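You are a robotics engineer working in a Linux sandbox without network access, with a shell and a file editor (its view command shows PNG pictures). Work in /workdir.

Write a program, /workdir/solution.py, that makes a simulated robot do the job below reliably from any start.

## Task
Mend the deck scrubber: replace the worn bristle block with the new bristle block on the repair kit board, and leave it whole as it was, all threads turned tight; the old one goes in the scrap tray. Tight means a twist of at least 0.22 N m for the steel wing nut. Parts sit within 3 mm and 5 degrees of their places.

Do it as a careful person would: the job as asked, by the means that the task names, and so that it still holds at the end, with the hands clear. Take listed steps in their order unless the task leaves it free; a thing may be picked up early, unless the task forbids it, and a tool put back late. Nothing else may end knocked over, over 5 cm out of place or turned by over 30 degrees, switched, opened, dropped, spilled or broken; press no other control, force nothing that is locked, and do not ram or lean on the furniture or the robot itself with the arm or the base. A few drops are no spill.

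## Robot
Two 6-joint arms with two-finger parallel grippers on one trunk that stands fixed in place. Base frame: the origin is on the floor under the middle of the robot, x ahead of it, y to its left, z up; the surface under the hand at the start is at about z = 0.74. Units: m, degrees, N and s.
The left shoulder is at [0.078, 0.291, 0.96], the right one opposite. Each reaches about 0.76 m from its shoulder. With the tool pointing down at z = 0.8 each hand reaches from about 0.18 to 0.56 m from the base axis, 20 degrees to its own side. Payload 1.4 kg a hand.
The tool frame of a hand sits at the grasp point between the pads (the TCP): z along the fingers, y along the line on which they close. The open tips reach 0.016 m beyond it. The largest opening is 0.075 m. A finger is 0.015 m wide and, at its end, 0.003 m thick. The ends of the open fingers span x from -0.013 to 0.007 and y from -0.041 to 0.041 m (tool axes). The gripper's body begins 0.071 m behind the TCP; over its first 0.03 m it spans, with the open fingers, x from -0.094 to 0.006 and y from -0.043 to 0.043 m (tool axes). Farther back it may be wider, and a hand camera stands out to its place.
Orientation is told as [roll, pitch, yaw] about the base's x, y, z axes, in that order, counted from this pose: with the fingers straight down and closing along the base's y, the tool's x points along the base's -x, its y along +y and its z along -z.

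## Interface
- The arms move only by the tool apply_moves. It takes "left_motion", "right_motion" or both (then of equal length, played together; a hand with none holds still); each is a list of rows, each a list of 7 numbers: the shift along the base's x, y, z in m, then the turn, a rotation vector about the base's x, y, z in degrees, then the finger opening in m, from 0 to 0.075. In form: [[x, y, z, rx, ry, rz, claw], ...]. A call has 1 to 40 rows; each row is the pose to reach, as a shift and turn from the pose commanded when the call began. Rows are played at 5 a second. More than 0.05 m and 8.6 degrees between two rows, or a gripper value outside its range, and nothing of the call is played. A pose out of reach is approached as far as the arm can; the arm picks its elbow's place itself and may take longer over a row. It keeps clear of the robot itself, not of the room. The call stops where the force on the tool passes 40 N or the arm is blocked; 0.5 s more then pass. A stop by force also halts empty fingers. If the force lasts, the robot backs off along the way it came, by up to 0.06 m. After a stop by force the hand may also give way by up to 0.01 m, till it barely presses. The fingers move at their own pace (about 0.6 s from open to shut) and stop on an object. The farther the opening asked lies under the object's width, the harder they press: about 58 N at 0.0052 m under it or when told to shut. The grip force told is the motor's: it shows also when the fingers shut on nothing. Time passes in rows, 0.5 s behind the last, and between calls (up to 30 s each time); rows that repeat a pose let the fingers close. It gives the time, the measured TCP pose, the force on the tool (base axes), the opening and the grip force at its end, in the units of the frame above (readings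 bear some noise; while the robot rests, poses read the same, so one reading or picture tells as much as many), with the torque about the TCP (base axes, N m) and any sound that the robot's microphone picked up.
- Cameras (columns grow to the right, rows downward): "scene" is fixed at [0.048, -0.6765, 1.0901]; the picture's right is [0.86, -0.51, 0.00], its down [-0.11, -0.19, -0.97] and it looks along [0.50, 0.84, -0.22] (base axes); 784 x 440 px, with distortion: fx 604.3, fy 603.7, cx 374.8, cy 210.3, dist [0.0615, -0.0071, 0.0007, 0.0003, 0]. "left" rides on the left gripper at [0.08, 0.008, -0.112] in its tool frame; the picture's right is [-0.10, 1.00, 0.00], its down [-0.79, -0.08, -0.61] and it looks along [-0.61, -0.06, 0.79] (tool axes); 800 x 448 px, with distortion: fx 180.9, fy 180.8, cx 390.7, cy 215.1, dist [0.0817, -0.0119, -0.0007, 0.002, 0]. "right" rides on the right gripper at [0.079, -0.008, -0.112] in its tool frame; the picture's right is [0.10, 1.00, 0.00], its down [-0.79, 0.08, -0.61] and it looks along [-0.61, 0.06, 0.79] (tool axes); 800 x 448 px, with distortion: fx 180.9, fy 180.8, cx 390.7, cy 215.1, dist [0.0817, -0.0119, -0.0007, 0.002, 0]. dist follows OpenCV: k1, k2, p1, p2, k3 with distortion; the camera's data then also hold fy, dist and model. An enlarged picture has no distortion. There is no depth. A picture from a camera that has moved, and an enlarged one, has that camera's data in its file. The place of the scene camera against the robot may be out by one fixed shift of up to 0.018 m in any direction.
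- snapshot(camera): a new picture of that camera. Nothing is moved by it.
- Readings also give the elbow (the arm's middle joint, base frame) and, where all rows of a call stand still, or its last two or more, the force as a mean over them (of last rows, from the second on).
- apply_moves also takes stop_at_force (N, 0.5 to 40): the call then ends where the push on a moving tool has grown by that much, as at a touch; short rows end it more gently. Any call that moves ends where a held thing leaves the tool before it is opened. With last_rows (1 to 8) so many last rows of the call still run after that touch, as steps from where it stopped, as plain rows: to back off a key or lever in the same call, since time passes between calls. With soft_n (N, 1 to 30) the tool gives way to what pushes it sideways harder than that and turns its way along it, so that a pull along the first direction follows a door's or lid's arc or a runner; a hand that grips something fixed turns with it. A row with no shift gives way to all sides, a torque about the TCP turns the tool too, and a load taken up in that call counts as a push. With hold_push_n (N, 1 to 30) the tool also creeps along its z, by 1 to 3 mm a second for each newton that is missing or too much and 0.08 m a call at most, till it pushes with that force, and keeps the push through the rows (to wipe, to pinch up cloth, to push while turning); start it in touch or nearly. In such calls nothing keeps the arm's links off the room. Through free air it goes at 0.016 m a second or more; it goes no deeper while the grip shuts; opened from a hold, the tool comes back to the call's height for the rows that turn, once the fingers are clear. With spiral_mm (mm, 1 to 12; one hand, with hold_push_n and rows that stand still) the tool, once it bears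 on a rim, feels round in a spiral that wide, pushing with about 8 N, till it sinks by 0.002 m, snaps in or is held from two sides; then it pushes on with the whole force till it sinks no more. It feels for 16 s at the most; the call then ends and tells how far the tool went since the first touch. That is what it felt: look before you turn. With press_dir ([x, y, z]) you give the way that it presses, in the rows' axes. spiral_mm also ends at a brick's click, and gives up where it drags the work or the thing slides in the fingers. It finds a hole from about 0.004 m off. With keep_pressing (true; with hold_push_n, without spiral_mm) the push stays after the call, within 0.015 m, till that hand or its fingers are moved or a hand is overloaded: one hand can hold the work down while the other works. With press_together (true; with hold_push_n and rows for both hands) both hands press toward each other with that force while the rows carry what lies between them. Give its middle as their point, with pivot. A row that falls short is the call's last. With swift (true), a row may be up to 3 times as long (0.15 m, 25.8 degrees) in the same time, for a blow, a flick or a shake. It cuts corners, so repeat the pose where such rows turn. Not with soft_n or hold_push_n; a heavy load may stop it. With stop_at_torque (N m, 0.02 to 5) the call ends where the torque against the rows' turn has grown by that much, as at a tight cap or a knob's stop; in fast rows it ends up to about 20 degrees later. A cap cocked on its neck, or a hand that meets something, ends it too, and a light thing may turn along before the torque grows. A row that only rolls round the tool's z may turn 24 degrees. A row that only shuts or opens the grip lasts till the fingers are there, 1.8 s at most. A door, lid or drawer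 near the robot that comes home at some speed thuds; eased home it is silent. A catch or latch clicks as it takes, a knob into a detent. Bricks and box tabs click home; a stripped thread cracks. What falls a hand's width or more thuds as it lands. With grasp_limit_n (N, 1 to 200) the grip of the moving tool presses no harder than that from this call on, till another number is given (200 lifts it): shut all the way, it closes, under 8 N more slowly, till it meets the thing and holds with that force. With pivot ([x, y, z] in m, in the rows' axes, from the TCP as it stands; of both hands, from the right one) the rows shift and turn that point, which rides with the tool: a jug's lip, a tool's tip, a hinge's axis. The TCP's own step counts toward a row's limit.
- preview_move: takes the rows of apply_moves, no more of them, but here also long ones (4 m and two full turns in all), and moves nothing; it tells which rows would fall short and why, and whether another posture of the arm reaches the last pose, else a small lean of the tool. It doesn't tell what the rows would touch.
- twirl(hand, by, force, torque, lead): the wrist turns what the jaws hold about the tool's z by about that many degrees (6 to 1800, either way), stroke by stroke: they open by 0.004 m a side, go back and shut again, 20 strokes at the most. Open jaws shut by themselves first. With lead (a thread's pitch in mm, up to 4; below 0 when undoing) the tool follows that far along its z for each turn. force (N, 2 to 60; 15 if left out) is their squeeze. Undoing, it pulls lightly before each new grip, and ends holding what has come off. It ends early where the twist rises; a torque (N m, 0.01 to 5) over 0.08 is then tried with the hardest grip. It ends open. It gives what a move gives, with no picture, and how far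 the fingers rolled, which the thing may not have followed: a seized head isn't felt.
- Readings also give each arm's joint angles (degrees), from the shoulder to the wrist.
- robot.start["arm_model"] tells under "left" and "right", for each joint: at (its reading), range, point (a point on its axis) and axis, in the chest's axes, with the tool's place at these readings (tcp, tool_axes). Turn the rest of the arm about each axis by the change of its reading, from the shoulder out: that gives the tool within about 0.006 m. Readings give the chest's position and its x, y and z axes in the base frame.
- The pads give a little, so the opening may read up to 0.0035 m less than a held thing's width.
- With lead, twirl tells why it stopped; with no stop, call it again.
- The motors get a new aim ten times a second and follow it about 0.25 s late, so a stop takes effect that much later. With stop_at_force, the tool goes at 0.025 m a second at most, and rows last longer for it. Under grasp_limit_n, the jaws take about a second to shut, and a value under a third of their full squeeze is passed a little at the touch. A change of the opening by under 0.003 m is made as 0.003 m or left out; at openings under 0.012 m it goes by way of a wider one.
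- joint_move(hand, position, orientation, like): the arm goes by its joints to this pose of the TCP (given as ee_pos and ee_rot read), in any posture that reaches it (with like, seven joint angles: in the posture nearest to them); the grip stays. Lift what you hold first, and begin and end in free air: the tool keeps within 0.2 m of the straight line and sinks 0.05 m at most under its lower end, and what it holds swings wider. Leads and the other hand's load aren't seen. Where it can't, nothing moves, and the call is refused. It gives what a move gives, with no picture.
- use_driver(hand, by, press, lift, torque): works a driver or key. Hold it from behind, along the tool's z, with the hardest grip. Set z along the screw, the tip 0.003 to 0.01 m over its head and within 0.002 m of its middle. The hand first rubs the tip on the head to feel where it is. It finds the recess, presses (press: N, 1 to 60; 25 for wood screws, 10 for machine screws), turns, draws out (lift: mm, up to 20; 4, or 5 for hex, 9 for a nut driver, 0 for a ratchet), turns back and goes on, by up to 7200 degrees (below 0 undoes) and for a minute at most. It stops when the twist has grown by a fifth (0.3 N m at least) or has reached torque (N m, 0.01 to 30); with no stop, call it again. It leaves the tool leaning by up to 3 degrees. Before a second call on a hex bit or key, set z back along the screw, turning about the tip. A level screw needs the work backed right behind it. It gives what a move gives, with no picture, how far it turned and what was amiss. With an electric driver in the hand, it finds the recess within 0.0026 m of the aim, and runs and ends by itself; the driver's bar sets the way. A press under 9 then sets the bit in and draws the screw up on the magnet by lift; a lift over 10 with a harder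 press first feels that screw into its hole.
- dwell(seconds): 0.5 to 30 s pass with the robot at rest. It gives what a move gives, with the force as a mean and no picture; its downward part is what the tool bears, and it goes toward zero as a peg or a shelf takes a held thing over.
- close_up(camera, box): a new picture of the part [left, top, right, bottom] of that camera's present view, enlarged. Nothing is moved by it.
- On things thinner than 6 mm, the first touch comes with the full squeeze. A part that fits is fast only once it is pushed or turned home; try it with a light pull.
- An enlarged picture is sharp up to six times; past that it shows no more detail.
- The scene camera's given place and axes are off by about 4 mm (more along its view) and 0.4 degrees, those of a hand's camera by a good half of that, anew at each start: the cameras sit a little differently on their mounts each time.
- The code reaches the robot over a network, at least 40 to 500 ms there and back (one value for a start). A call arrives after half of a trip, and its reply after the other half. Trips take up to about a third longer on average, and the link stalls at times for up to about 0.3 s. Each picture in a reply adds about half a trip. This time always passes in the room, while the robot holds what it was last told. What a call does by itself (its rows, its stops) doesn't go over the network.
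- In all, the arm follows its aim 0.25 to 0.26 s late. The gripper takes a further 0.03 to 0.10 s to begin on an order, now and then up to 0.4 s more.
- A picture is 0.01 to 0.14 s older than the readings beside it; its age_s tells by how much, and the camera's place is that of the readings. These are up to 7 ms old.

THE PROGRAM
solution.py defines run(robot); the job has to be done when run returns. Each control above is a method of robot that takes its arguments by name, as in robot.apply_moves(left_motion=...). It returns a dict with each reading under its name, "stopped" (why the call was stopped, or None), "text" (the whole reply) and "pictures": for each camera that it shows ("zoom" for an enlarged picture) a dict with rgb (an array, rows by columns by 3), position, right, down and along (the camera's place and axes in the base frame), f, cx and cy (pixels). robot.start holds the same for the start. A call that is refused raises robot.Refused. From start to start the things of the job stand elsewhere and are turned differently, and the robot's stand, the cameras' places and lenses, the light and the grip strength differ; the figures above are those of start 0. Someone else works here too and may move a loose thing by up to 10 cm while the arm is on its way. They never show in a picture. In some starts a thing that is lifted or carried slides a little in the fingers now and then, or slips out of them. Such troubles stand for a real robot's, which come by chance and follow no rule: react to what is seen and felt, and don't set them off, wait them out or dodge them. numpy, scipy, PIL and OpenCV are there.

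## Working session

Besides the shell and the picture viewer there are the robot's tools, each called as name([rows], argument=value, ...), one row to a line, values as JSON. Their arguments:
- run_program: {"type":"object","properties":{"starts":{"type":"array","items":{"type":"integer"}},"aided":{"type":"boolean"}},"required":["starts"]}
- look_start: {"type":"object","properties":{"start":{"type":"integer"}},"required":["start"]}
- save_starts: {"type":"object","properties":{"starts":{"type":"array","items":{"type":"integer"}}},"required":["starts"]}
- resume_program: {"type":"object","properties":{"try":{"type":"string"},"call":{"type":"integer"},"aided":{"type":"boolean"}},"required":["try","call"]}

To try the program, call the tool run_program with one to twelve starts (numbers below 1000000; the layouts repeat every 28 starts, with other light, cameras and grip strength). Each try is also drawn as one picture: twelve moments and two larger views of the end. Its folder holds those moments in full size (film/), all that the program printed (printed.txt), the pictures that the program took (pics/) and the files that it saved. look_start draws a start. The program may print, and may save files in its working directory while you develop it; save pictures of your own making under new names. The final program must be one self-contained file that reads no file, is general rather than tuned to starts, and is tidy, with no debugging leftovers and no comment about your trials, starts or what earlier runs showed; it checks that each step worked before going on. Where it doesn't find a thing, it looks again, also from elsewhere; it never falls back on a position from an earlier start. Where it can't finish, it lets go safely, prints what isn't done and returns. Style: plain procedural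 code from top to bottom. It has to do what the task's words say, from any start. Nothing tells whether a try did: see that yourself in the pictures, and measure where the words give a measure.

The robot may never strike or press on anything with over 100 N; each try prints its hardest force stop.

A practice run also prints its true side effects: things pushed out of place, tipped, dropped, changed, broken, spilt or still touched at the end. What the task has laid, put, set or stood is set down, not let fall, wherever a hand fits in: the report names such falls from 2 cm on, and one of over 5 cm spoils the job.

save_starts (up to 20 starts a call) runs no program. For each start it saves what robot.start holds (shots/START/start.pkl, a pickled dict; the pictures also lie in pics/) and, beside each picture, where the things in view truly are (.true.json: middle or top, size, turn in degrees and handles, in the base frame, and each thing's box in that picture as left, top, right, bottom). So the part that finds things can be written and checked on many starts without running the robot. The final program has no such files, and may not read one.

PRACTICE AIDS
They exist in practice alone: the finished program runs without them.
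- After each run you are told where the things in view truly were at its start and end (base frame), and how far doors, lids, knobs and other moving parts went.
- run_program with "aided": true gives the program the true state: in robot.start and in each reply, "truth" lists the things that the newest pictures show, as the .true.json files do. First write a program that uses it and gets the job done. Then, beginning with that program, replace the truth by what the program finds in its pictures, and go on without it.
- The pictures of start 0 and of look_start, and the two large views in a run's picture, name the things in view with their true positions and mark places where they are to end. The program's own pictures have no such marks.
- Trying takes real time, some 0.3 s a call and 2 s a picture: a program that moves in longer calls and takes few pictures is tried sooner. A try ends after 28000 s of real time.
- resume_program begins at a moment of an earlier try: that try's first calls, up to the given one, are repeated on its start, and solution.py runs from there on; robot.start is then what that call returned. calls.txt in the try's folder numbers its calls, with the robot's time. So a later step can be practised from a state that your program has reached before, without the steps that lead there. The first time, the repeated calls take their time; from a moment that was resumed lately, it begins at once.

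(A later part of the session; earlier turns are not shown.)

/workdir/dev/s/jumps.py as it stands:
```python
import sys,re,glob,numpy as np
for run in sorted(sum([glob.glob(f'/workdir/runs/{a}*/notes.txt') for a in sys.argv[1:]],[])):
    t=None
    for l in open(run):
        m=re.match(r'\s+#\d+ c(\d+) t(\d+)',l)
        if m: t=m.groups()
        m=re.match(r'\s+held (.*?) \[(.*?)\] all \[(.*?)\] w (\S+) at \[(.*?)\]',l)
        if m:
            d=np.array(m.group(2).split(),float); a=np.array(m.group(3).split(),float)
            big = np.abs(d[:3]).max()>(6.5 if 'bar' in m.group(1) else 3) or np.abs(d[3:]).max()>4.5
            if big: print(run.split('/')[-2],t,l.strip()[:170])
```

```bash
cd /workdir/runs; for s in 4 5 6 12 15 20 24; do echo "--- $s"; grep -h 'TROUBLE\|MISSED\|EVENT\|BLOCKED\|MET\|TIGHT' 037_start$s/notes.txt | cut -c1-150; done; python3 ../dev/s/jumps.py 037
```

```text
--- 4
TROUBLE the scrap tray is nowhere to be seen 481.8
TIGHT angle -8.95 turned -2259.15 level [ 0.64 -0.11 28.45]
--- 5
MISSED t 697.0 tip [-77.86 100.77   2.75] yaw -69.98 lag [ 2.82 -1.16  0.02] F [ 0.28 -0.    0.3 ] w 23.4 20.3  
TIGHT angle -8.1 turned -2258.99 level [-0.23  0.25 28.75]
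--- 6
TIGHT angle -1.08 turned -2250.58 level [ 0.21  0.05 28.45]
--- 12
TROUBLE the right hand has lost sight of the holder 599.0
TROUBLE the right hand has lost sight of the holder 606.1
TIGHT angle 2.52 turned -2247.36 level [ 0.2   0.02 28.45]
--- 15
MISSED t 616.4 tip [-77.12 101.07   3.04] yaw -70.04 lag [ 0.21 -1.57  0.52] F [-0.1  0.8 -0.2] w 23.4 19.2  
MISSED t 624.1 tip [-76.32 101.14   3.31] yaw -69.9 lag [ 0.37 -0.57  0.65] F [ 1.9  -0.09  1.  ] w 23.4 18.3  
MISSED t 631.7 tip [-77.27 102.04   2.97] yaw -69.96 lag [ 1.17 -0.95  0.49] F [ 0.8 -0.8  0.2] w 23.4 20.2  
TROUBLE the fingers do not get hold of the clamp bar 633.9
MISSED t 646.3 tip [-76.09 101.56   3.48] yaw -70.42 lag [ 1.41 -1.49  0.46] F [-2.51  0.78  0.5 ] w 23.4 20.9  
TIGHT angle -23.85 turned -2273.97 level [-0.03  0.2  28.45]
--- 20
MISSED t 421.7 tip [ 1.1  14.5  53.71] yaw -92.54 lag [ 1.18  0.58 -5.01] F [ 3.97 -0.81  9.3 ] w 12.9 0.0  
MISSED t 825.2 tip [-76.01 100.64   1.02] yaw -70.66 lag [ 2.32  1.42 -0.1 ] F [0.6  0.97 2.1 ] w 23.3 17.7  
MISSED t 835.5 tip [-74.91 101.18   2.75] yaw -70.16 lag [1.5  1.33 0.02] F [0.81 1.18 1.7 ] w 23.3 18.4  
MISSED t 845.9 tip [-75.88 101.77   2.32] yaw -70.07 lag [ 2.18  0.46 -1.04] F [-0.08 -0.21  0.7 ] w 23.3 18.5  
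TROUBLE the fingers do not get hold of the clamp bar 848.7
MISSED t 865.5 tip [-74.97 100.57   0.88] yaw -70.4 lag [ 2.5   0.56 -0.71] F [0.29 0.42 2.  ] w 23.3 18.0  
MISSED t 876.0 tip [-75.09 100.3    1.45] yaw -70.13 lag [ 2.44  1.23 -0.61] F [-0.59  2.2   2.9 ] w 23.3 18.0  
MISSED t 886.5 tip [-76.12 101.49   2.4 ] yaw -70.25 lag [ 2.51 -0.29 -0.16] F [-0.53 -1.9   1.1 ] w 23.3 18.0  
TROUBLE the fingers do not get hold of the clamp bar 889.4
MISSED t 906.1 tip [-75.3  100.04   1.41] yaw -70.61 lag [ 2.39  2.36 -0.79] F [-0.53  1.99  2.2 ] w 23.3 18.0  
MISSED t 916.4 tip [-75.41 101.54   1.16] yaw -70.18 lag [ 1.84  1.03 -0.17] F [-0.13  0.71  0.6 ] w 23.3 18.1  
MISSED t 926.9 tip [-75.28 102.06   2.08] yaw -70.02 lag [ 2.23  1.09 -0.61] F [0.43 0.42 0.5 ] w 23.3 17.8  
TROUBLE the fingers do not get hold of the clamp bar 929.8
MISSED t 946.2 tip [-74.38 100.91   1.54] yaw -70.7 lag [ 2.21  1.46 -1.25] F [-0.47  1.77  3.8 ] w 23.3 18.4  
MISSED t 956.6 tip [-74.01 101.96   0.88] yaw -70.41 lag [ 2.09  0.81 -0.3 ] F [-0.27  0.99  4.2 ] w 23.3 18.1  
MISSED t 967.1 tip [-75.96 101.35   1.43] yaw -70.35 lag [2.52 1.14 0.57] F [-0.3  -1.55 -0.3 ] w 23.3 17.9  
TROUBLE the fingers do not get hold of the clamp bar 970.2
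TIGHT angle -0.96 turned -2250.84 level [-0.65 -0.1  29.09]
--- 24
BLOCKED [  5.86  -6.44 -27.65   0.83   3.21  -0.32] time: 537.3 left_ee_pos: [0.2825, 0.3248, 0.9736] left_ee_rot: [-0.7, -7.7, 1.6] left_ft_force: [-
TROUBLE the right hand does not get where it has to go 538.1
BLOCKED [  9.95  -6.03 -16.58   0.85   0.16  -0.39] time: 549.0 left_ee_pos: [0.2826, 0.3248, 0.9736] left_ee_rot: [-0.7, -7.7, 1.6] left_ft_force: [-
TROUBLE the right hand does not get where it has to go 549.8
MISSED t 565.1 tip [  -9.36 -197.96   35.7 ] yaw -105.0 lag [  4.36  -1.6  -27.35] F [-10.36   4.65  35.7 ] w 47.4 0.2  
TROUBLE the new block is not home 655.5
MISSED t 807.1 tip [ -6.37 -10.72  54.55] yaw 83.05 lag [12.68 -6.51 -8.09] F [-8.09  2.16  7.8 ] w 12.7 0.0  
MISSED t 854.8 tip [ -7.31 -11.12  52.92] yaw 82.84 lag [14.14 -5.15 -8.4 ] F [-7.45  2.1   9.2 ] w 13.3 0.1  
MISSED t 903.2 tip [ -7.09 -11.99  51.74] yaw 82.75 lag [14.84 -4.05 -8.4 ] F [-8.15  1.67  9.  ] w 13.0 0.1  
MISSED t 909.3 tip [ -6.66 -12.72  51.71] yaw 82.85 lag [14.66 -3.21 -7.58] F [-7.58  1.25  9.4 ] w 13.0 0.1  
MISSED t 936.2 tip [ -5.98 -11.3   51.98] yaw 83.08 lag [13.49 -5.59 -8.34] F [-6.26  2.75  9.6 ] w 13.0 0.1  
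MISSED t 1003.8 tip [ -5.72 -11.79  50.58] yaw 81.4 lag [12.87 -5.25 -8.07] F [-7.22  0.62 10.2 ] w 13.0 0.0  
MISSED t 1051.0 tip [ -6.26 -12.58  49.52] yaw 82.99 lag [14.01 -4.23 -7.45] F [-7.6   2.81  9.5 ] w 12.7 0.0  
MISSED t 1077.6 tip [ -6.97 -12.41  49.28] yaw 82.3 lag [14.92 -4.12 -7.98] F [-7.81  2.73  9.4 ] w 12.7 0.0  
TIGHT angle 3.03 turned -2246.57 level [ 0.65  0.39 28.96]
037_start12 ('204', '379') held wing nut [ 0.19  2.46  3.21 -0.27 -0.07 -0.16] all [ 0.19  2.46  3.21 -0.27 -0.07 -0.16] w 3.0 at [-0.05  0.91 42.2 ] 0.64
037_start12 ('332', '518') held new block [ 0.13 -0.11  3.06  8.5  -4.14 -3.93] all [ 0.27 -1.81  3.77  4.25 -5.16 -3.71] w 59.0 at [  32.24 -248.89   25.84] 0.66
037_start12 ('357', '538') held new block [-0.23 -2.01 -0.82 -7.21  0.39  0.46] all [  0.04  -3.99   0.21 -10.93  -0.77   0.05] w 59.0 at [ -24.   -214.79   27.51] 0.57
037_start12 ('418', '594') held new block [ 1.6   0.4   2.25  1.24 -5.41  0.75] all [ 1.37  0.19  2.54  1.05 -5.02  0.99] w 32.5 at [ 36.65 -27.09  12.76] 0.71
037_start14 ('377', '566') held new block [-0.45 -1.93 -1.13 -7.84  1.06  1.13] all [-0.43 -1.35  0.17 -7.48  0.67  1.81] w 59.0 at [ -36.73 -204.66   27.48] 0.52
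037_start15 ('187', '349') held wing nut [-0.03 -0.01  0.68 -6.28  0.98 -0.05] all [ 0.06  1.37  1.17 -7.16  0.9   0.07] w 3.2 at [ 2.47 -1.82 45.23] 0.43
037_start15 ('376', '541') held new block [ 0.36 -0.06 -3.04 -0.26 -0.62 -0.3 ] all [-0.73 -0.18 -1.36 -0.5  -0.47 -0.35] w 31.8 at [ -53.79 -149.37   25.5 ] 0.72
037_start15 ('403', '563') held new block [ 1.51  0.33  2.97  1.18 -5.58  0.77] all [ 0.77  0.12  0.95  0.52 -5.17  0.36] w 32.5 at [ 36.71 -27.18  13.02] 0.72
037_start20 ('352', '663') held new block [-1.14 -0.06  3.39 -0.12 -4.59  0.72] all [-1.14 -0.06  3.39 -0.12 -4.59  0.72] w 32.2 at [ -24.48 -179.28    3.26] 0.75
037_start21 ('308', '475') held new block [-0.35  0.96  3.52 -2.57 -0.66  0.61] all [-0.35  0.96  3.52 -2.57 -0.66  0.61] w 59.4 at [  85.71 -273.94    7.17] 0.66
037_start21 ('310', '477') held new block [  0.54  -0.63 -14.78 -10.41  -2.89   3.19] all [  0.37  -0.32 -11.22 -12.98  -3.53   3.81] w 57.4 at [  87.36 -272.51   11.21] 0.42
037_start21 ('313', '480') held new block [  1.21  -1.52 -12.41 -11.67  -4.08   4.2 ] all [  1.02  -1.09  -8.8  -14.24  -4.71   4.84] w 57.4 at [  76.06 -268.51   13.14] 0.32
037_start21 ('316', '482') held new block [  0.78  -1.03 -15.8   -0.78  -0.1    0.64] all [  0.63  -0.76 -12.21  -3.35  -0.75   1.25] w 57.4 at [  61.63 -261.43    9.62] 0.41
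037_start21 ('319', '485') held new block [  0.81  -1.01 -15.61  -1.19  -0.26   0.64] all [  0.66  -0.74 -12.02  -3.76  -0.92   1.26] w 57.4 at [  48.35 -257.37    9.36] 0.4
037_start21 ('322', '488') held new block [  0.9   -0.76 -15.03  -1.72  -1.34   1.16] all [  0.73  -0.45 -11.45  -4.29  -1.98   1.79] w 57.4 at [  36.02 -249.4    11.16] 0.41
037_start21 ('325', '490') held new block [  0.61  -0.58 -15.35  -8.39  -2.54   3.17] all [  0.45  -0.3  -11.79 -10.97  -3.17   3.79] w 57.4 at [  22.42 -245.22   11.76] 0.43
037_start21 ('328', '493') held new block [  0.64  -1.05 -15.39  -9.13  -2.32   2.99] all [  0.48  -0.77 -11.81 -11.71  -2.97   3.6 ] w 57.4 at [  10.71 -237.3    11.49] 0.4
037_start21 ('331', '496') held new block [  0.4   -0.21 -17.67   0.48   0.58   0.39] all [  0.26  -0.03 -14.13  -2.09  -0.08   1.  ] w 57.4 at [  -3.02 -231.04    9.32] 0.39
037_start21 ('334', '499') held new block [  0.16   0.29 -19.15   6.09   2.88  -1.24] all [  0.04   0.4  -15.63   3.52   2.22  -0.65] w 57.4 at [ -15.73 -220.32    9.9 ] 0.37
037_start21 ('337', '501') held new block [ -0.3   -1.39 -19.83   1.89   1.16   0.18] all [ -0.41  -1.32 -16.24  -0.69   0.51   0.78] w 57.4 at [ -26.31 -215.98    8.15] 0.43
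037_start21 ('340', '504') held new block [-0.02  3.09  0.02 -0.93 -0.89  0.33] all [ -0.47   1.77 -16.25  -1.6   -0.39   1.12] w 57.4 at [ -36.54 -203.55   28.69] 0.64
037_start21 ('371', '534') held new block [  0.43  -0.55 -14.    -1.39  -0.99  -1.34] all [  1.24  -0.45 -12.95  -1.18  -1.36  -1.41] w 29.7 at [-53.64 -77.06  13.11] 0.73
037_start21 ('374', '536') held new block [  1.84  -0.69 -11.    -4.04   0.4    0.52] all [  3.32  -1.41 -23.89  -5.22  -0.9   -0.94] w 29.7 at [-53.16 -27.73  16.34] 0.53
037_start21 ('491', '659') held new block [-1.55 -0.38  3.67 -0.38 -1.51 -2.2 ] all [-0.82  3.93  4.12  0.57 -1.53 -2.06] w 32.3 at [ 43.99 -24.48  20.43] 0.35
037_start24 ('278', '460') held clamp bar [ 0.07 -4.92 -3.79 -0.26 -6.73  0.46] all [ 1.27 -4.51 -3.79 -0.64 -9.03  0.14] w 21.7 at [-38.56  -7.98  32.07] 0.79
037_start24 ('284', '464') held clamp bar [ 0.23  4.41  3.21  0.67  7.22 -0.18] all [ 1.03 -0.12 -0.73  0.05 -1.89  0.11] w 21.7 at [-41.58   0.19  44.11] 0.76
037_start24 ('334', '513') held worn block [-2.23 -0.46  4.19 -0.01 -1.4   0.04] all [-2.33 -0.6   1.99 -0.22  0.44  0.21] w 31.9 at [-14.23 205.08  45.37] 0.72
037_start24 ('337', '516') held worn block [ 2.35  0.47 -4.45  0.01  1.26 -0.04] all [-0.02 -0.14 -2.48 -0.21  1.7   0.17] w 31.9 at [ 34.58 246.05  38.13] 0.76
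037_start24 ('479', '665') held new block [ 0.17  2.25  2.32  0.24 -5.46  0.47] all [ 4.07  0.08  4.1   0.65 -5.97  0.29] w 32.5 at [ 36.23 -27.04  12.42] 0.64
037_start3 ('318', '520') held new block [-0.7   2.56 -2.96  7.59  1.9  -3.29] all [-0.7   2.56 -2.96  7.59  1.9  -3.29] w 58.9 at [  -5.94 -258.7    -1.64] 0.56
037_start4 ('341', '562') held new block [  0.33  -5.34  -3.82 -13.43  -0.93   0.  ] all [  0.33  -5.34  -3.82 -13.43  -0.93   0.  ] w 58.8 at [  -1.42 -213.74   -2.77] 0.57
037_start5 ('197', '406') held wing nut [-0.02  1.78  3.92 -1.01  0.71 -0.33] all [-0.02  1.78  3.92 -1.01  0.71 -0.33] w 3.0 at [-0.8   0.24 43.14] 0.54
037_start6 ('192', '410') held wing nut [ 0.2   1.82  3.79  0.56 -0.06  0.61] all [ 0.2   1.82  3.79  0.56 -0.06  0.61] w 2.8 at [ 0.93 -0.28 44.83] 0.51
037_start6 ('490', '799') held wing nut [ 0.2   4.11  3.01 -2.24 -0.22 -0.25] all [ 0.2   4.11  3.01 -2.24 -0.22 -0.25] w 2.8 at [-25.64  64.97  42.16] 0.59
```

```bash
cd /workdir/runs; sed -n '/= put_bar_back/,$p' 037_start3/notes.txt | grep -v '^look\|^      #' | cut -c1-170 | tail -n +24 | head -40; echo; sed -n '/= put_bar_back/,$p' 037_start14/notes.txt | grep -v '^look\|^      #' | cut -c1-170 | grep -A22 -B4 -m1 'MISSED'
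```

```text
MISSED t 654.6 tip [-76.9  101.25   1.94] yaw -69.83 lag [-1.62  1.02  1.1 ] F [0.12 3.46 0.5 ] w 23.4 18.4  
   descend [ 0.85 -0.67 -0.45]
MISSED t 663.3 tip [-77.28 101.83   2.17] yaw -70.01 lag [-1.72  0.46  0.81] F [0.08 0.35 0.2 ] w 23.4 18.5  
TROUBLE the fingers do not get hold of the clamp bar 665.6
CHECKPOINT trouble450 call 450 t 665.6
see clamp bar [-36.67  -8.32  10.05  -1.93 -14.58  20.09] 0.83
   descend [-0.07 -0.15 -0.  ]
MISSED t 679.9 tip [-75.52 101.57   2.03] yaw -70.34 lag [-0.94  0.61 -0.55] F [0.59 1.83 2.8 ] w 23.4 17.7  
   descend [0.09 0.   0.01]
MISSED t 688.3 tip [-76.42 101.18   1.89] yaw -70.25 lag [-0.77  0.49  0.45] F [ 0.78 -0.08 -0.1 ] w 23.4 17.9  
   descend [-0.48  0.1   0.59]
MISSED t 696.5 tip [-75.24 100.23   2.3 ] yaw -69.98 lag [-0.92  1.01  1.03] F [0.25 2.33 1.6 ] w 23.4 17.5  
TROUBLE the fingers do not get hold of the clamp bar 698.9
CHECKPOINT trouble479 call 479 t 698.9
see clamp bar [-35.61  -7.93  10.19  -1.8  -14.65  19.56] 0.84
   descend [0.45 0.49 0.36]
MISSED t 712.9 tip [-74.11 100.72   2.54] yaw -70.73 lag [-0.95  1.14  0.52] F [0.03 1.84 2.7 ] w 23.4 17.9  
   descend [-0.17 -1.15 -0.41]
MISSED t 721.5 tip [-74.51 102.88   3.06] yaw -70.69 lag [-0.27  0.22  1.08] F [-0.4   1.56  1.  ] w 23.4 18.0  
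   descend [-0.49  0.01 -0.99]
MISSED t 729.9 tip [-74.18 101.06   3.27] yaw -70.82 lag [-1.46  0.57  0.65] F [0.92 0.06 2.  ] w 23.4 17.5  
TROUBLE the fingers do not get hold of the clamp bar 732.2
CHECKPOINT trouble508 call 508 t 732.2
see clamp bar [-35.18  -7.71  10.14  -2.   -14.51  19.35] 0.85
   descend [ 0.7  -0.58  0.21]
MISSED t 746.5 tip [-72.71 102.25   2.14] yaw -70.76 lag [-1.37  1.03  0.73] F [-0.4   1.28  2.  ] w 23.4 18.2  
   descend [ 0.95 -0.35 -0.24]
MISSED t 755.0 tip [-74.02 102.56   2.41] yaw -71.21 lag [-1.23  0.43  0.81] F [ 1.2  -0.23  0.2 ] w 23.4 18.0  
   descend [-1.27 -0.85 -0.16]
MISSED t 763.4 tip [-71.64 103.02   2.01] yaw -70.75 lag [-2.01 -0.09  0.75] F [-1.3   2.92  0.  ] w 23.4 18.0  
TROUBLE the fingers do not get hold of the clamp bar 765.7
CHECKPOINT trouble537 call 537 t 765.7
see clamp bar [-34.32  -7.41  10.24  -1.94 -14.63  18.88] 0.85
   descend [-0.78 -0.88 -0.24]
MISSED t 779.7 tip [-71.17 103.15   2.23] yaw -71.36 lag [-2.    0.81  0.04] F [-0.55  1.14  3.3 ] w 23.4 17.7  
   descend [-0.19 -0.24 -0.08]
MISSED t 788.1 tip [-70.54 102.33   2.42] yaw -71.35 lag [-2.12  0.23  0.85] F [ 0.06 -0.64  0.  ] w 23.4 17.3  
   descend [-0.63 -0.75  0.34]
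MISSED t 796.5 tip [-71.29 103.32   2.14] yaw -71.65 lag [-1.06 -0.15  0.33] F [-0.57  0.01  0.8 ] w 23.4 17.5  
TROUBLE the fingers do not get hold of the clamp bar 798.6

see clamp bar [-38.61  -6.49  24.37  -0.01   0.02  20.16] 0.8
   held clamp bar [ 0.15  0.92  0.81  0.17 -0.15 -0.05] all [-0.06  1.14  0.14 -0.02  0.59  0.16] w 21.6 at [-38.61  -6.49  24.37] 0.8
see clamp bar [-37.73  -8.72   9.8   -1.68 -14.71  20.81] 0.84
   descend [-1.22 -0.64  0.61]
MISSED t 676.9 tip [-76.6  100.62   1.77] yaw -69.84 lag [-0.77 -1.44 -0.64] F [2.3  0.09 6.7 ] w 23.3 18.1  
   descend [-0.99  0.25 -0.53]
MISSED t 685.1 tip [-77.29 100.35   2.79] yaw -69.34 lag [-0.   -1.    0.44] F [ 0.4 -0.1  1.1] w 23.3 18.2  
   descend [ 0.45 -0.13 -0.38]
MISSED t 693.0 tip [-79.18  99.91   2.46] yaw -69.54 lag [ 0.22 -1.23  0.59] F [ 0.1  0.1 -0.4] w 23.3 17.4  
TROUBLE the fingers do not get hold of the clamp bar 695.0
CHECKPOINT trouble503 call 503 t 695.0
see clamp bar [-36.79  -8.58   9.84  -1.78 -14.5   20.33] 0.84
   descend [-0.98  0.18 -0.22]
MISSED t 707.4 tip [-76.55 100.87   2.37] yaw -70.11 lag [ 0.82 -1.05 -0.46] F [-0.5  0.4  0.2] w 23.3 18.1  
   descend [-0.95 -0.18 -0.82]
MISSED t 715.3 tip [-75.82 101.1    3.07] yaw -70.04 lag [ 0.13 -0.61 -1.68] F [-0.9  0.5  2.7] w 23.3 18.4  
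   descend [ 0.04 -0.92 -1.15]
MISSED t 723.3 tip [-77.57 101.97   2.1 ] yaw -70.14 lag [ 1.83 -1.59  0.29] F [-3.59  1.71 -0.1 ] w 23.3 17.6  
TROUBLE the fingers do not get hold of the clamp bar 725.3
CHECKPOINT trouble531 call 531 t 725.3
see clamp bar [-36.24  -8.23   9.85  -1.57 -14.43  19.98] 0.82
   descend [ 0.92 -0.61 -1.96]
MISSED t 738.1 tip [-76.32 101.33   3.93] yaw -70.52 lag [ 0.21 -0.58  0.49] F [ 2.1 -0.2  1.5] w 23.3 18.7  
   descend [ 1.08 -2.3  -0.61]
MISSED t 745.6 tip [-76.82 103.18   2.47] yaw -70.19 lag [ 1.08 -2.14  0.75] F [-3.8  2.1  1. ] w 23.3 18.3  
   descend [ 1.52 -0.63  0.46]
MISSED t 753.8 tip [-75.67 101.87   2.23] yaw -70.3 lag [ 0.83 -1.98 -0.11] F [-0.1  0.6  0. ] w 23.3 18.3  
```

```bash
cd /workdir/dev/s; wc -l *.py; cat a_math.py b_model.py
```

```text
  137 a_math.py
   70 b_model.py
  198 c_vision.py
  199 d_arm.py
  119 e_find.py
   14 ed.py
  107 f0_carry.py
  221 f1_nut.py
  217 f2_bar.py
  242 f3_blocks.py
   70 f9_run.py
   11 jumps.py
    3 ov.py
   27 pre.py
    7 rw.py
   20 t1.py
    9 t2.py
   16 t3.py
   33 t4.py
   35 t5.py
   32 t6.py
   13 t7.py
   16 t8.py
   14 undef.py
   52 x_dbg.py
 1882 total
from contextlib import suppress
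from types import SimpleNamespace

import cv2
import numpy as np
from scipy.spatial import ConvexHull
from scipy.spatial.transform import Rotation


class Trouble(Exception):
    """A step did not work."""


# ---------------------------------------------------------------- poses

DOWN = np.diag([-1.0, 1.0, -1.0])
FINGERTIP, TIP_CORNER = (0, 0, 16), (6.3, 0, 16)


def rotation(vector):
    return Rotation.from_rotvec(vector, degrees=True).as_matrix()


def rotation_vector(matrix):
    return Rotation.from_matrix(matrix).as_rotvec(degrees=True)


def pose(matrix=np.eye(3), point=(0, 0, 0)):
    result = np.eye(4)
    result[:3, :3], result[:3, 3] = matrix, point
    return result


def inverse(T):
    return pose(T[:3, :3].T, -T[:3, :3].T @ T[:3, 3])


def carry(T, points):
    return np.asarray(points, float) @ T[:3, :3].T + T[:3, 3]


def place(x=0, y=0, z=0, yaw=0):
    return pose(rotation([0, 0, yaw]), (x, y, z))


def raised(T, height):
    return place(z=height) @ T


def twist(six):
    return pose(rotation(six[3:]), six[:3])


def untwist(T):
    return np.r_[T[:3, 3], rotation_vector(T[:3, :3])]


def difference(A, B):
    """Shift and turn that lead from pose A to pose B, in the outer frame."""
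    return np.r_[B[:3, 3] - A[:3, 3], rotation_vector(B[:3, :3] @ A[:3, :3].T)]


def moved(T, six):
    return pose(rotation(six[3:]) @ T[:3, :3], T[:3, 3] + six[:3])


def heading(T):
    return np.degrees(np.arctan2(T[1, 0], T[0, 0]))


def wrap(angle, period=360):
    return (angle + period / 2) % period - period / 2


def square(matrix):
    u, _, vt = np.linalg.svd(matrix)
    return u @ vt


def tool(point, yaw=0, lean=0, roll=0, at=FINGERTIP):
    """Tool pose with its point `at` on `point`; the fingers' fins face `yaw` and the tips lead by `lean`."""
    R = rotation([0, 0, yaw]) @ rotation([roll, 0, 0]) @ rotation([0, -lean, 0]) @ DOWN
    return pose(R, np.asarray(point, float) - R @ at)


def attitude(T):
    """A tool pose as fingertip, tilt and yaw, which can be blended."""
    x, y, z, w = Rotation.from_matrix(T[:3, :3] @ DOWN).as_quat()
    yaw = wrap(2 * np.degrees(np.arctan2(z, w)))
    return np.r_[carry(T, FINGERTIP), rotation_vector(rotation([0, 0, -yaw]) @ T[:3, :3] @ DOWN)[:2], yaw]


def from_attitude(six):
    R = rotation([0, 0, six[5]]) @ rotation([*six[3:5], 0]) @ DOWN
    return pose(R, six[:3] - R @ FINGERTIP)


# ---------------------------------------------------------------- arm kinematics

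JOINTS = [0, 1, 3, 4, 5, 6]


def arm_model(start, name):
    model = start['arm_model'][name]
    chest = pose(square(np.array(start['chest axes']).T), np.array(start['chest position']) * 1000)
    axes = np.array(model['axis'])[JOINTS] @ chest[:3, :3].T
    return SimpleNamespace(
        rest=np.array(model['at'])[JOINTS], limits=np.array(model['range'])[JOINTS],
        points=carry(chest, np.array(model['point'])[JOINTS] * 1000), axes=axes / np.linalg.norm(axes, axis=1)[:, None],
        tool=chest @ pose(square(np.array(model['tool_axes']).T), np.array(model['tcp']) * 1000))


def forward(arm, angles):
    """Tool pose at these joint angles, and its change per degree of each joint."""
    T, axes, points = np.eye(4), [], []
    for R, axis, point in zip(rotation(arm.axes * (angles - arm.rest)[:, None]), arm.axes, arm.points):
        axes.append(T[:3, :3] @ axis)
        points.append(carry(T, point))
        T = T @ pose(R, point - R @ point)
    T = T @ arm.tool
    return T, np.vstack([np.radians(np.cross(axes, T[:3, 3] - points)).T, np.transpose(axes)])


def backward(arm, goal, angles, limits):
    """Joint angles within the limits for a tool pose, and by how much they miss it."""
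    weight = np.array([1, 1, 1, 3, 3, 3])
    for _ in range(40):
        T, J = forward(arm, angles)
        miss = difference(T, goal) * weight
        if np.linalg.norm(miss) < 0.01:
            break
        J = J * weight[:, None]
        step = np.linalg.solve(J.T @ J + 0.003 * np.eye(6), J.T @ miss)
        angles = np.clip(angles + step * min(1, 20 / np.abs(step).max()), *limits.T)
    return angles, np.linalg.norm(miss)


# ---------------------------------------------------------------- shapes, as lists of convex solids

def solid(points, colour='', edges=True):
    points = np.asarray(points, float)
    hull = ConvexHull(points)
    normals = hull.equations[:, :3]
    found = [(*np.delete(corners, k), i, j) for i, corners in enumerate(hull.simplices)
             for k, j in enumerate(hull.neighbors[i]) if j > i and normals[i] @ normals[j] < 0.99999]
    a, b, i, j = np.transpose(found)
    return SimpleNamespace(
        points=points, planes=np.unique(hull.equations.round(5) + 0.0, axis=0), colour=colour, edges=edges,
        a=points[a], b=points[b], left=normals[i], right=normals[j], sharp=(normals[i] * normals[j]).sum(1) < 0.85)


def prism(outline, bottom, top, colour='', edges=True):
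    return solid([(x, y, z) for z in (bottom, top) for x, y in outline], colour, edges)


def cuboid(x0, x1, y0, y1, bottom, top, colour='', edges=True):
    return prism([(x0, y0), (x1, y0), (x1, y1), (x0, y1)], bottom, top, colour, edges)


def post(y, rings, colour=''):
    turns = np.arange(20) * np.pi / 10
    return solid([(r * np.cos(t), y + r * np.sin(t), z) for r, z in rings for t in turns], colour)


def mirrored(half, y=0):
    return [(x, y + side * width) for x, width in half for side in (-1, 1)]


def block_shape(colour, bristles, height):
    """Origin under the middle of the flange; x points to the end that goes in first."""
    tufts = [(x, y, z) for z, half in ((23.85, [(-19, 15.5), (38, 15.5)]), (height, [(-20.5, 17.5), (39.5, 17.5)]))
             for x, y in mirrored(half)]
    return [prism(mirrored([(-40, 21.5), (37, 21.5), (40, 18.5)]), 0, 5.6, colour),
            cuboid(-20.2, 38.9, -16.45, 16.45, 5.6, 23.85, colour), solid(tufts, bristles, False)]


def finger_shape(opening, margin=0.0):
    """Both fingers in the tool frame: their ends alone, or with a margin the whole gripper as a screen."""
    end = [(6.3, 0.33, 15.6), (6.3, 1.4, 16.1), (6.3, 3, 15.6), (-5.7, 0.33, 15.6), (-5.7, 3, 15.6),
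           (6.5, 2.1, -10), (6.5, 7.4, -10), (-32, 2.1, -10), (-32, 4.1, -10)]
    root = end[5:] + [(7, 4, -71), (7, 23, -55), (-95, 4, -71), (-75, 21, -55)]
    pad = np.array([(x, y, z) for x in (-1, 1) for y in (-1, 1) for z in (-1, 1)]) * margin
    pieces = [(np.array(piece)[:, None] + pad).reshape(-1, 3) for piece in ([end, root] if margin else [end])]
    return [solid((piece + (0, opening / 2, 0)) * (1, side, 1), 'dark', not margin) for piece in pieces for side in (-1, 1)]


PLATE_TOP, BAR_SEAT, BAR_THICK, STUD_TOP, PIN_Y = 11.8, 17.5, 10.95, 39.5, 113.0
SLOTS, SEATED_X, TRAY_FLOOR, TABLE_TOP = (-84, -28, 28, 84), 34.0, 4.0, -9.0
NUT_SEAT, BOARD_LEVEL = BAR_SEAT + BAR_THICK, 749.0

HOLDER = [cuboid(-35.9, 77.8, -122, 122, 0, PLATE_TOP), cuboid(74, 78.7, -122, 122, PLATE_TOP, 21.5),
          post(0, [(4, PLATE_TOP), (4, STUD_TOP - 1.5), (2.8, STUD_TOP)])]
HOLDER += [post(y, [(3, PLATE_TOP), (3, 31.6), (1.9, 33.7)]) for y in (-PIN_Y, PIN_Y)]
HOLDER += [prism(mirrored(half, y), bottom, top) for y in (-112, -56, 0, 56, 112) for half, bottom, top in (
    ([(21.1, 7.6), (25, 9.7), (74, 9.7)], 18.7, 21.45), ([(14.1, 2.8), (18.3, 5.8), (74, 5.8)], PLATE_TOP, 18.7))]
BOARD = [cuboid(-91.1, 118.2, -310, 310, -9, 0, 'wood')]
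BOARD += [cuboid(x, x + a, side * 123.65 + side * b, side * 131.2, 0, 5.9) for side in (-1, 1)
          for x, a, b in ((-45, 7.55, -23.85), (-45, 31.4, 0), (87.85, -7.55, -23.85), (87.85, -31.4, 0))]
BAR = [cuboid(-11, 11, -122, 122, 0, BAR_THICK, 'red')]
BAR += [post(y, [(r, BAR_THICK), (r, BAR_THICK + 0.02)], 'dark') for y, r in ((-PIN_Y, 4.5), (0, 5.2), (PIN_Y, 4.5))]
TRAY = [cuboid(-75, 75, -60, 60, 0, 28, 'orange', False)]
NUT = [post(0, [(8.5, 0), (8.5, 10.5)])]
NUT += [solid([(x, side * r, z) for x in (-1.9, 1.9) for r, z in ((7.5, 2.5), (7.5, 10.5), (12.7, 20.3), (17.5, 20.5), (19.5, 18), (18.2, 7))])
        for side in (-1, 1)]
NEW_BLOCK, WORN_BLOCK = block_shape('blue', 'gold', 53.5), block_shape('grey', 'black', 35.5)
```

```bash
cd /workdir/dev/s; cat c_vision.py
```

```text
# ---------------------------------------------------------------- fitting shapes to a picture
# A scene is a list of (shape, pose in the camera's frame).

WIDE_VIEW, WORK_VIEW, LOW_VIEW, TIP_VIEW = [190, 10, 590, 234], [220, 70, 560, 260], [220, 130, 560, 320], [315, 150, 465, 234]
SHADES = dict(red=(16, -7, -9), blue=(-8, -2, 10), gold=(9, 1, -10), orange=(18, -2, -16), wood=(6, 0, -6),
              grey=(-5, -5, -3), black=(-5, -5, -5), dark=(-10, -10, -10))
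HUES = dict(red=(358, 12, 0.22), orange=(21, 11, 0.42), gold=(42, 13, 0.5), blue=(217, 15, 0.3))


def project(view, points):
    depth = np.maximum(points[..., 2], 0.1)
    x, y = points[..., 0] / depth, points[..., 1] / depth
    if 'dist' in view:
        k1, k2, p1, p2, k3 = view['dist']
        r2 = x * x + y * y
        gain = 1 + r2 * (k1 + r2 * (k2 + r2 * k3))
        x, y = x * gain + 2 * p1 * x * y + p2 * (r2 + 2 * x * x), y * gain + p1 * (r2 + 2 * y * y) + 2 * p2 * x * y
        x = np.where(r2 > 5.5, 1e3, x)
    return np.stack([view['cx'] + view['f'] * x, view['cy'] + view.get('fy', view['f']) * y], -1)


def camera_pose(view):
    return pose(square(np.array([view['right'], view['down'], view['along']]).T), np.array(view['position']) * 1000)


def in_picture(view, points, border=4):
    pixels, (height, width) = project(view, points), view['rgb'].shape[:2]
    return (points[..., 2] > 20) & (pixels >= border).all(-1) & (pixels < (width - border, height - border)).all(-1)


def tint(view, colour):
    """How much each pixel looks like this colour, from 0 to 1."""
    if 'hsv' not in view:
        view['hsv'] = cv2.cvtColor(cv2.GaussianBlur(view['rgb'].astype(np.float32) / 255, (0, 0), 0.8), cv2.COLOR_RGB2HSV)
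    if colour not in view:
        hue, saturation, value = cv2.split(view['hsv'])
        middle, width, faintest = HUES[colour]
        ramps = ((width - np.abs(wrap(hue - middle))) / 6, (saturation - faintest) / 0.1, (value - 0.12) / 0.06)
        view[colour] = cv2.morphologyEx(np.clip(np.array(ramps) + 0.5, 0, 1).prod(0), cv2.MORPH_CLOSE, np.ones((9, 9)))
    return view[colour]


def lookup(image, pixels):
    u, v = np.rint(pixels[..., 0]).astype(int), np.rint(pixels[..., 1]).astype(int)
    height, width = image.shape
    return np.where((u >= 0) & (u < width) & (v >= 0) & (v < height), image[v.clip(0, height - 1), u.clip(0, width - 1)], 0)


def trace(scene, rays, shrink=0.0):
    """Depth (in ray lengths) and colour of the first solid on each ray from the camera."""
    depth, colour = np.full(len(rays), np.inf), np.full(len(rays), '', 'U8')
    for shape, T in scene:
        eye, local = inverse(T)[:3, 3], rays @ T[:3, :3]
        for body in shape:
            slope = body.planes[:, :3] @ local.T
            cut = -(body.planes[:, :3] @ eye + body.planes[:, 3] + shrink)[:, None] / np.where(slope == 0, 1e-12, slope)
            enter, leave = np.where(slope < 0, cut, 0).max(0), np.where(slope >= 0, cut, np.inf).min(0)
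            hit = (enter < leave) & (enter < depth)
            depth[hit], colour[hit] = enter[hit], body.colour
    return depth, colour


def outline(view, shape, T, screens, gap=6):
    """Points along the visible edges of a shape, and the edges' directions, in the shape's frame."""
    eye, starts, ends = inverse(T)[:3, 3], [], []
    for body in shape:
        if body.edges:
            left, right = ((body.left * (eye - body.a)).sum(1) > 0), ((body.right * (eye - body.a)).sum(1) > 0)
            drawn = (left != right) | (left & right & body.sharp)
            starts.append(body.a[drawn])
            ends.append(body.b[drawn])
    starts, along = np.vstack(starts), np.vstack(ends) - np.vstack(starts)
    lengths = np.linalg.norm(along, axis=1)
    counts = np.ceil(lengths / 0.7).astype(int)
    edge = np.repeat(np.arange(len(counts)), counts)
    stride = along[edge] / counts[edge, None]
    points = starts[edge] + stride * (np.arange(len(edge)) - (np.cumsum(counts) - counts)[edge] + 0.5)[:, None]
    run = np.linalg.norm(project(view, carry(T, points + stride)) - project(view, carry(T, points)), axis=1)
    seen = np.diff(np.cumsum(run * in_picture(view, carry(T, points))) // gap, prepend=0) > 0
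    seen[seen] = trace([(shape, T)] + screens, carry(T, points[seen]), 0.2)[0] >= 1
    return points[seen], (along / lengths[:, None])[edge[seen]]


def rays_through(view, pixels):
    return np.c_[(pixels - (view['cx'], view['cy'])) / view['f'], np.ones(len(pixels))]


def nearest_edges(view, scene, points, directions, reach):
    """For each outline point of the scene's first shape: the picture's edge near it, the way across, and a weight.

    Far off, only the step in colour that the scene foretells counts; close by, any edge that is not against it."""
    if 'smooth' not in view:
        view['smooth'] = cv2.GaussianBlur(np.sqrt(view['rgb'].astype(np.float32) / 255), (0, 0), 0.7)
    pixels = project(view, carry(scene[0][1], points))
    along = project(view, carry(scene[0][1], points + 0.1 * directions)) - pixels
    along /= np.linalg.norm(along, axis=1)[:, None] + 1e-12
    across = along[:, ::-1] * (-1, 1)
    sides = trace(scene, rays_through(view, np.vstack([pixels + 2 * across, pixels - 2 * across])))[1]
    foretold = np.subtract(*np.array([SHADES.get(side, (0, 0, 0)) for side in sides]).reshape(2, -1, 3)) / 100
    size = np.linalg.norm(foretold, axis=1)

    steps = np.arange(-reach - 1.5, reach + 1.51, 0.5)
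    grid = pixels[:, None] + steps[:, None] * across[:, None]
    profile = sum(cv2.remap(view['smooth'], (grid + k * along[:, None]).astype(np.float32), None, cv2.INTER_LINEAR,
                            borderMode=cv2.BORDER_REPLICATE) for k in range(-2, 3))
    change, steps = (profile[:, 4:] - profile[:, :-4]) / 10, steps[3:-3]
    agreed = (change * foretold[:, None]).sum(-1) / (size[:, None] + 1e-9)
    grey = change.mean(-1)
    strength = np.sqrt(grey ** 2 + 3 * ((change - grey[..., None]) ** 2).sum(-1)) * (agreed > -0.004)
    if reach > 4 and np.mean(size > 0.05) > 0.15:
        strength = 1.7 * agreed.clip(0) * (size > 0.05)[:, None]

    before, peak, after = strength[:, :-2], strength[:, 1:-1], strength[:, 2:]
    merit = np.where((peak >= before) & (peak > after), peak * np.exp(-0.5 * (steps / (0.7 * reach)) ** 2), 0)
    best = np.arange(len(points)), merit.argmax(1)
    before, peak, after = before[best], peak[best], after[best]
    offset = steps[best[1]] + 0.5 * np.clip(0.5 * (before - after) / np.minimum(before - 2 * peak + after, -1e-9), -1, 1)
    return pixels + offset[:, None] * across, across, (merit[best] > 0) * np.clip((peak - 0.004) / 0.03, 0, 1)


def fit(view, shape, T, screens, reaches=(8, 5, 3, 2), spread=(20, 20, 20, 10, 10, 10), riders=()):
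    """Pull a shape onto the picture's edges; `spread` is how far (mm, degrees) it may be from T in its own axes.

    Screens and riders may hide it; the riders' poses count from the shape's. Gives the pose, the share of the visible
    outline that lies on edges, and the number of points on that outline."""
    first, stiffness = T, np.diag(1 / np.square(spread, dtype=float))
    for reach in reaches:
        others = screens + [(other, T @ where) for other, where in riders]
        points, directions = outline(view, shape, T, others, 10 if reach > 4 else 6)
        if len(points) < 8:
            return first, 0.0, 0
        found, across, weight = nearest_edges(view, [(shape, T)] + others, points, directions, reach)
        for power in (1, 1, 2, 2):
            misses = [((project(view, carry(T @ twist(step), points)) - found) * across).sum(1)
                      for step in np.eye(7, 6, -1) * 0.01]
            J = (np.array(misses[1:]) - misses[0]).T / 0.01
            trust = weight / (1 + (misses[0] / (0.3 * reach)) ** 2) ** power
            T = T @ twist(-np.linalg.solve(J.T @ (J * trust[:, None]) + stiffness,
                                           J.T @ (trust * misses[0]) + stiffness @ untwist(inverse(first) @ T)))
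    return T, np.mean(np.minimum(2 * weight, 1) * np.exp(-0.5 * (misses[0] / 0.7) ** 2)), len(points)


def best_fit(view, shape, guesses, screens, reaches, spread):
    """The best of the fits from several guesses, and its score."""
    fits = [fit(view, shape, guess, screens, reaches, spread) for guess in guesses]
    return max(fits, key=lambda found: found[1] * found[2] ** 0.5)[:2]


def around(T, distance):
    return [T @ place(x * distance, y * distance) for x, y in ((0, 0), (1, 0), (-1, 0), (0, 1), (0, -1))]


def evidence(view, colour, screens):
    """For each pixel, how much it speaks for this colour; nothing where a known thing is the cause."""
    image = ((tint(view, colour) - 0.4) / 0.6).astype(np.float32)
    for shape, T in screens:
        for body in shape:
            corners = carry(T, body.points)
            pixels = project(view, corners)[(corners[:, 2] > 5) & (np.abs(project(view, corners)) < 5000).all(1)]
            if body.colour in (colour, 'dark') and len(pixels) > 2:
                cv2.fillConvexPoly(image, cv2.convexHull(pixels.astype(np.int32)), 0)
    return image


def coloured_points(view, shape, T, gap):
    """Points about `gap` apart on those faces of a shape at T that are turned to the camera, by colour."""
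    eye, corners = inverse(view['frame'])[:3, 3], carry(T, np.vstack([body.points for body in shape]))
    sight = corners.mean(0) - eye
    sideways = np.linalg.svd(sight[None])[2][1:]
    spans = (corners - corners.mean(0)) @ sideways.T * 1.3
    grid = np.meshgrid(*[np.arange(low, high, gap) for low, high in zip(spans.min(0), spans.max(0))])
    rays = sight + np.stack(grid, -1).reshape(-1, 2) @ sideways
    depth, colours = trace([(shape, place(*-eye) @ T)], rays)
    return {colour: eye + rays[colours == colour] * depth[colours == colour, None] for colour in HUES if colour in colours}


def search(view, shape, T, screens, reach, step, turns):
    """Slide a shape about on its level and turn it, to where its colours fit best. Gives the pose and its merit (up to 1)."""
    line = np.arange(-reach, reach + 0.1, step)
    shifts = np.stack(np.meshgrid(line, line, [0]), -1).reshape(-1, 1, 3)
    images = {body.colour: None for body in shape if body.colour in HUES}
    images = {colour: evidence(view, colour, screens) for colour in images}
    size = np.ptp(np.vstack([body.points for body in shape]), axis=0)
    found = []
    for turn in turns:
        turned = place(*T[:3, 3], turn) @ pose(T[:3, :3])
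        patches = coloured_points(view, shape, turned, np.sqrt(size[0] * size[1]) / 15)
        score = sum(lookup(images[colour], project(view, carry(view['frame'], points + shifts))).sum(1)
                    for colour, points in patches.items())
        found.append((score.max(), place(*shifts[score.argmax(), 0]) @ turned, sum(map(len, patches.values()))))
    score, T, count = max(found, key=lambda entry: entry[0])
    return T, score / count


def transformed(shape, T):
    return [solid(carry(T, body.points), body.colour, body.edges) for body in shape]
```

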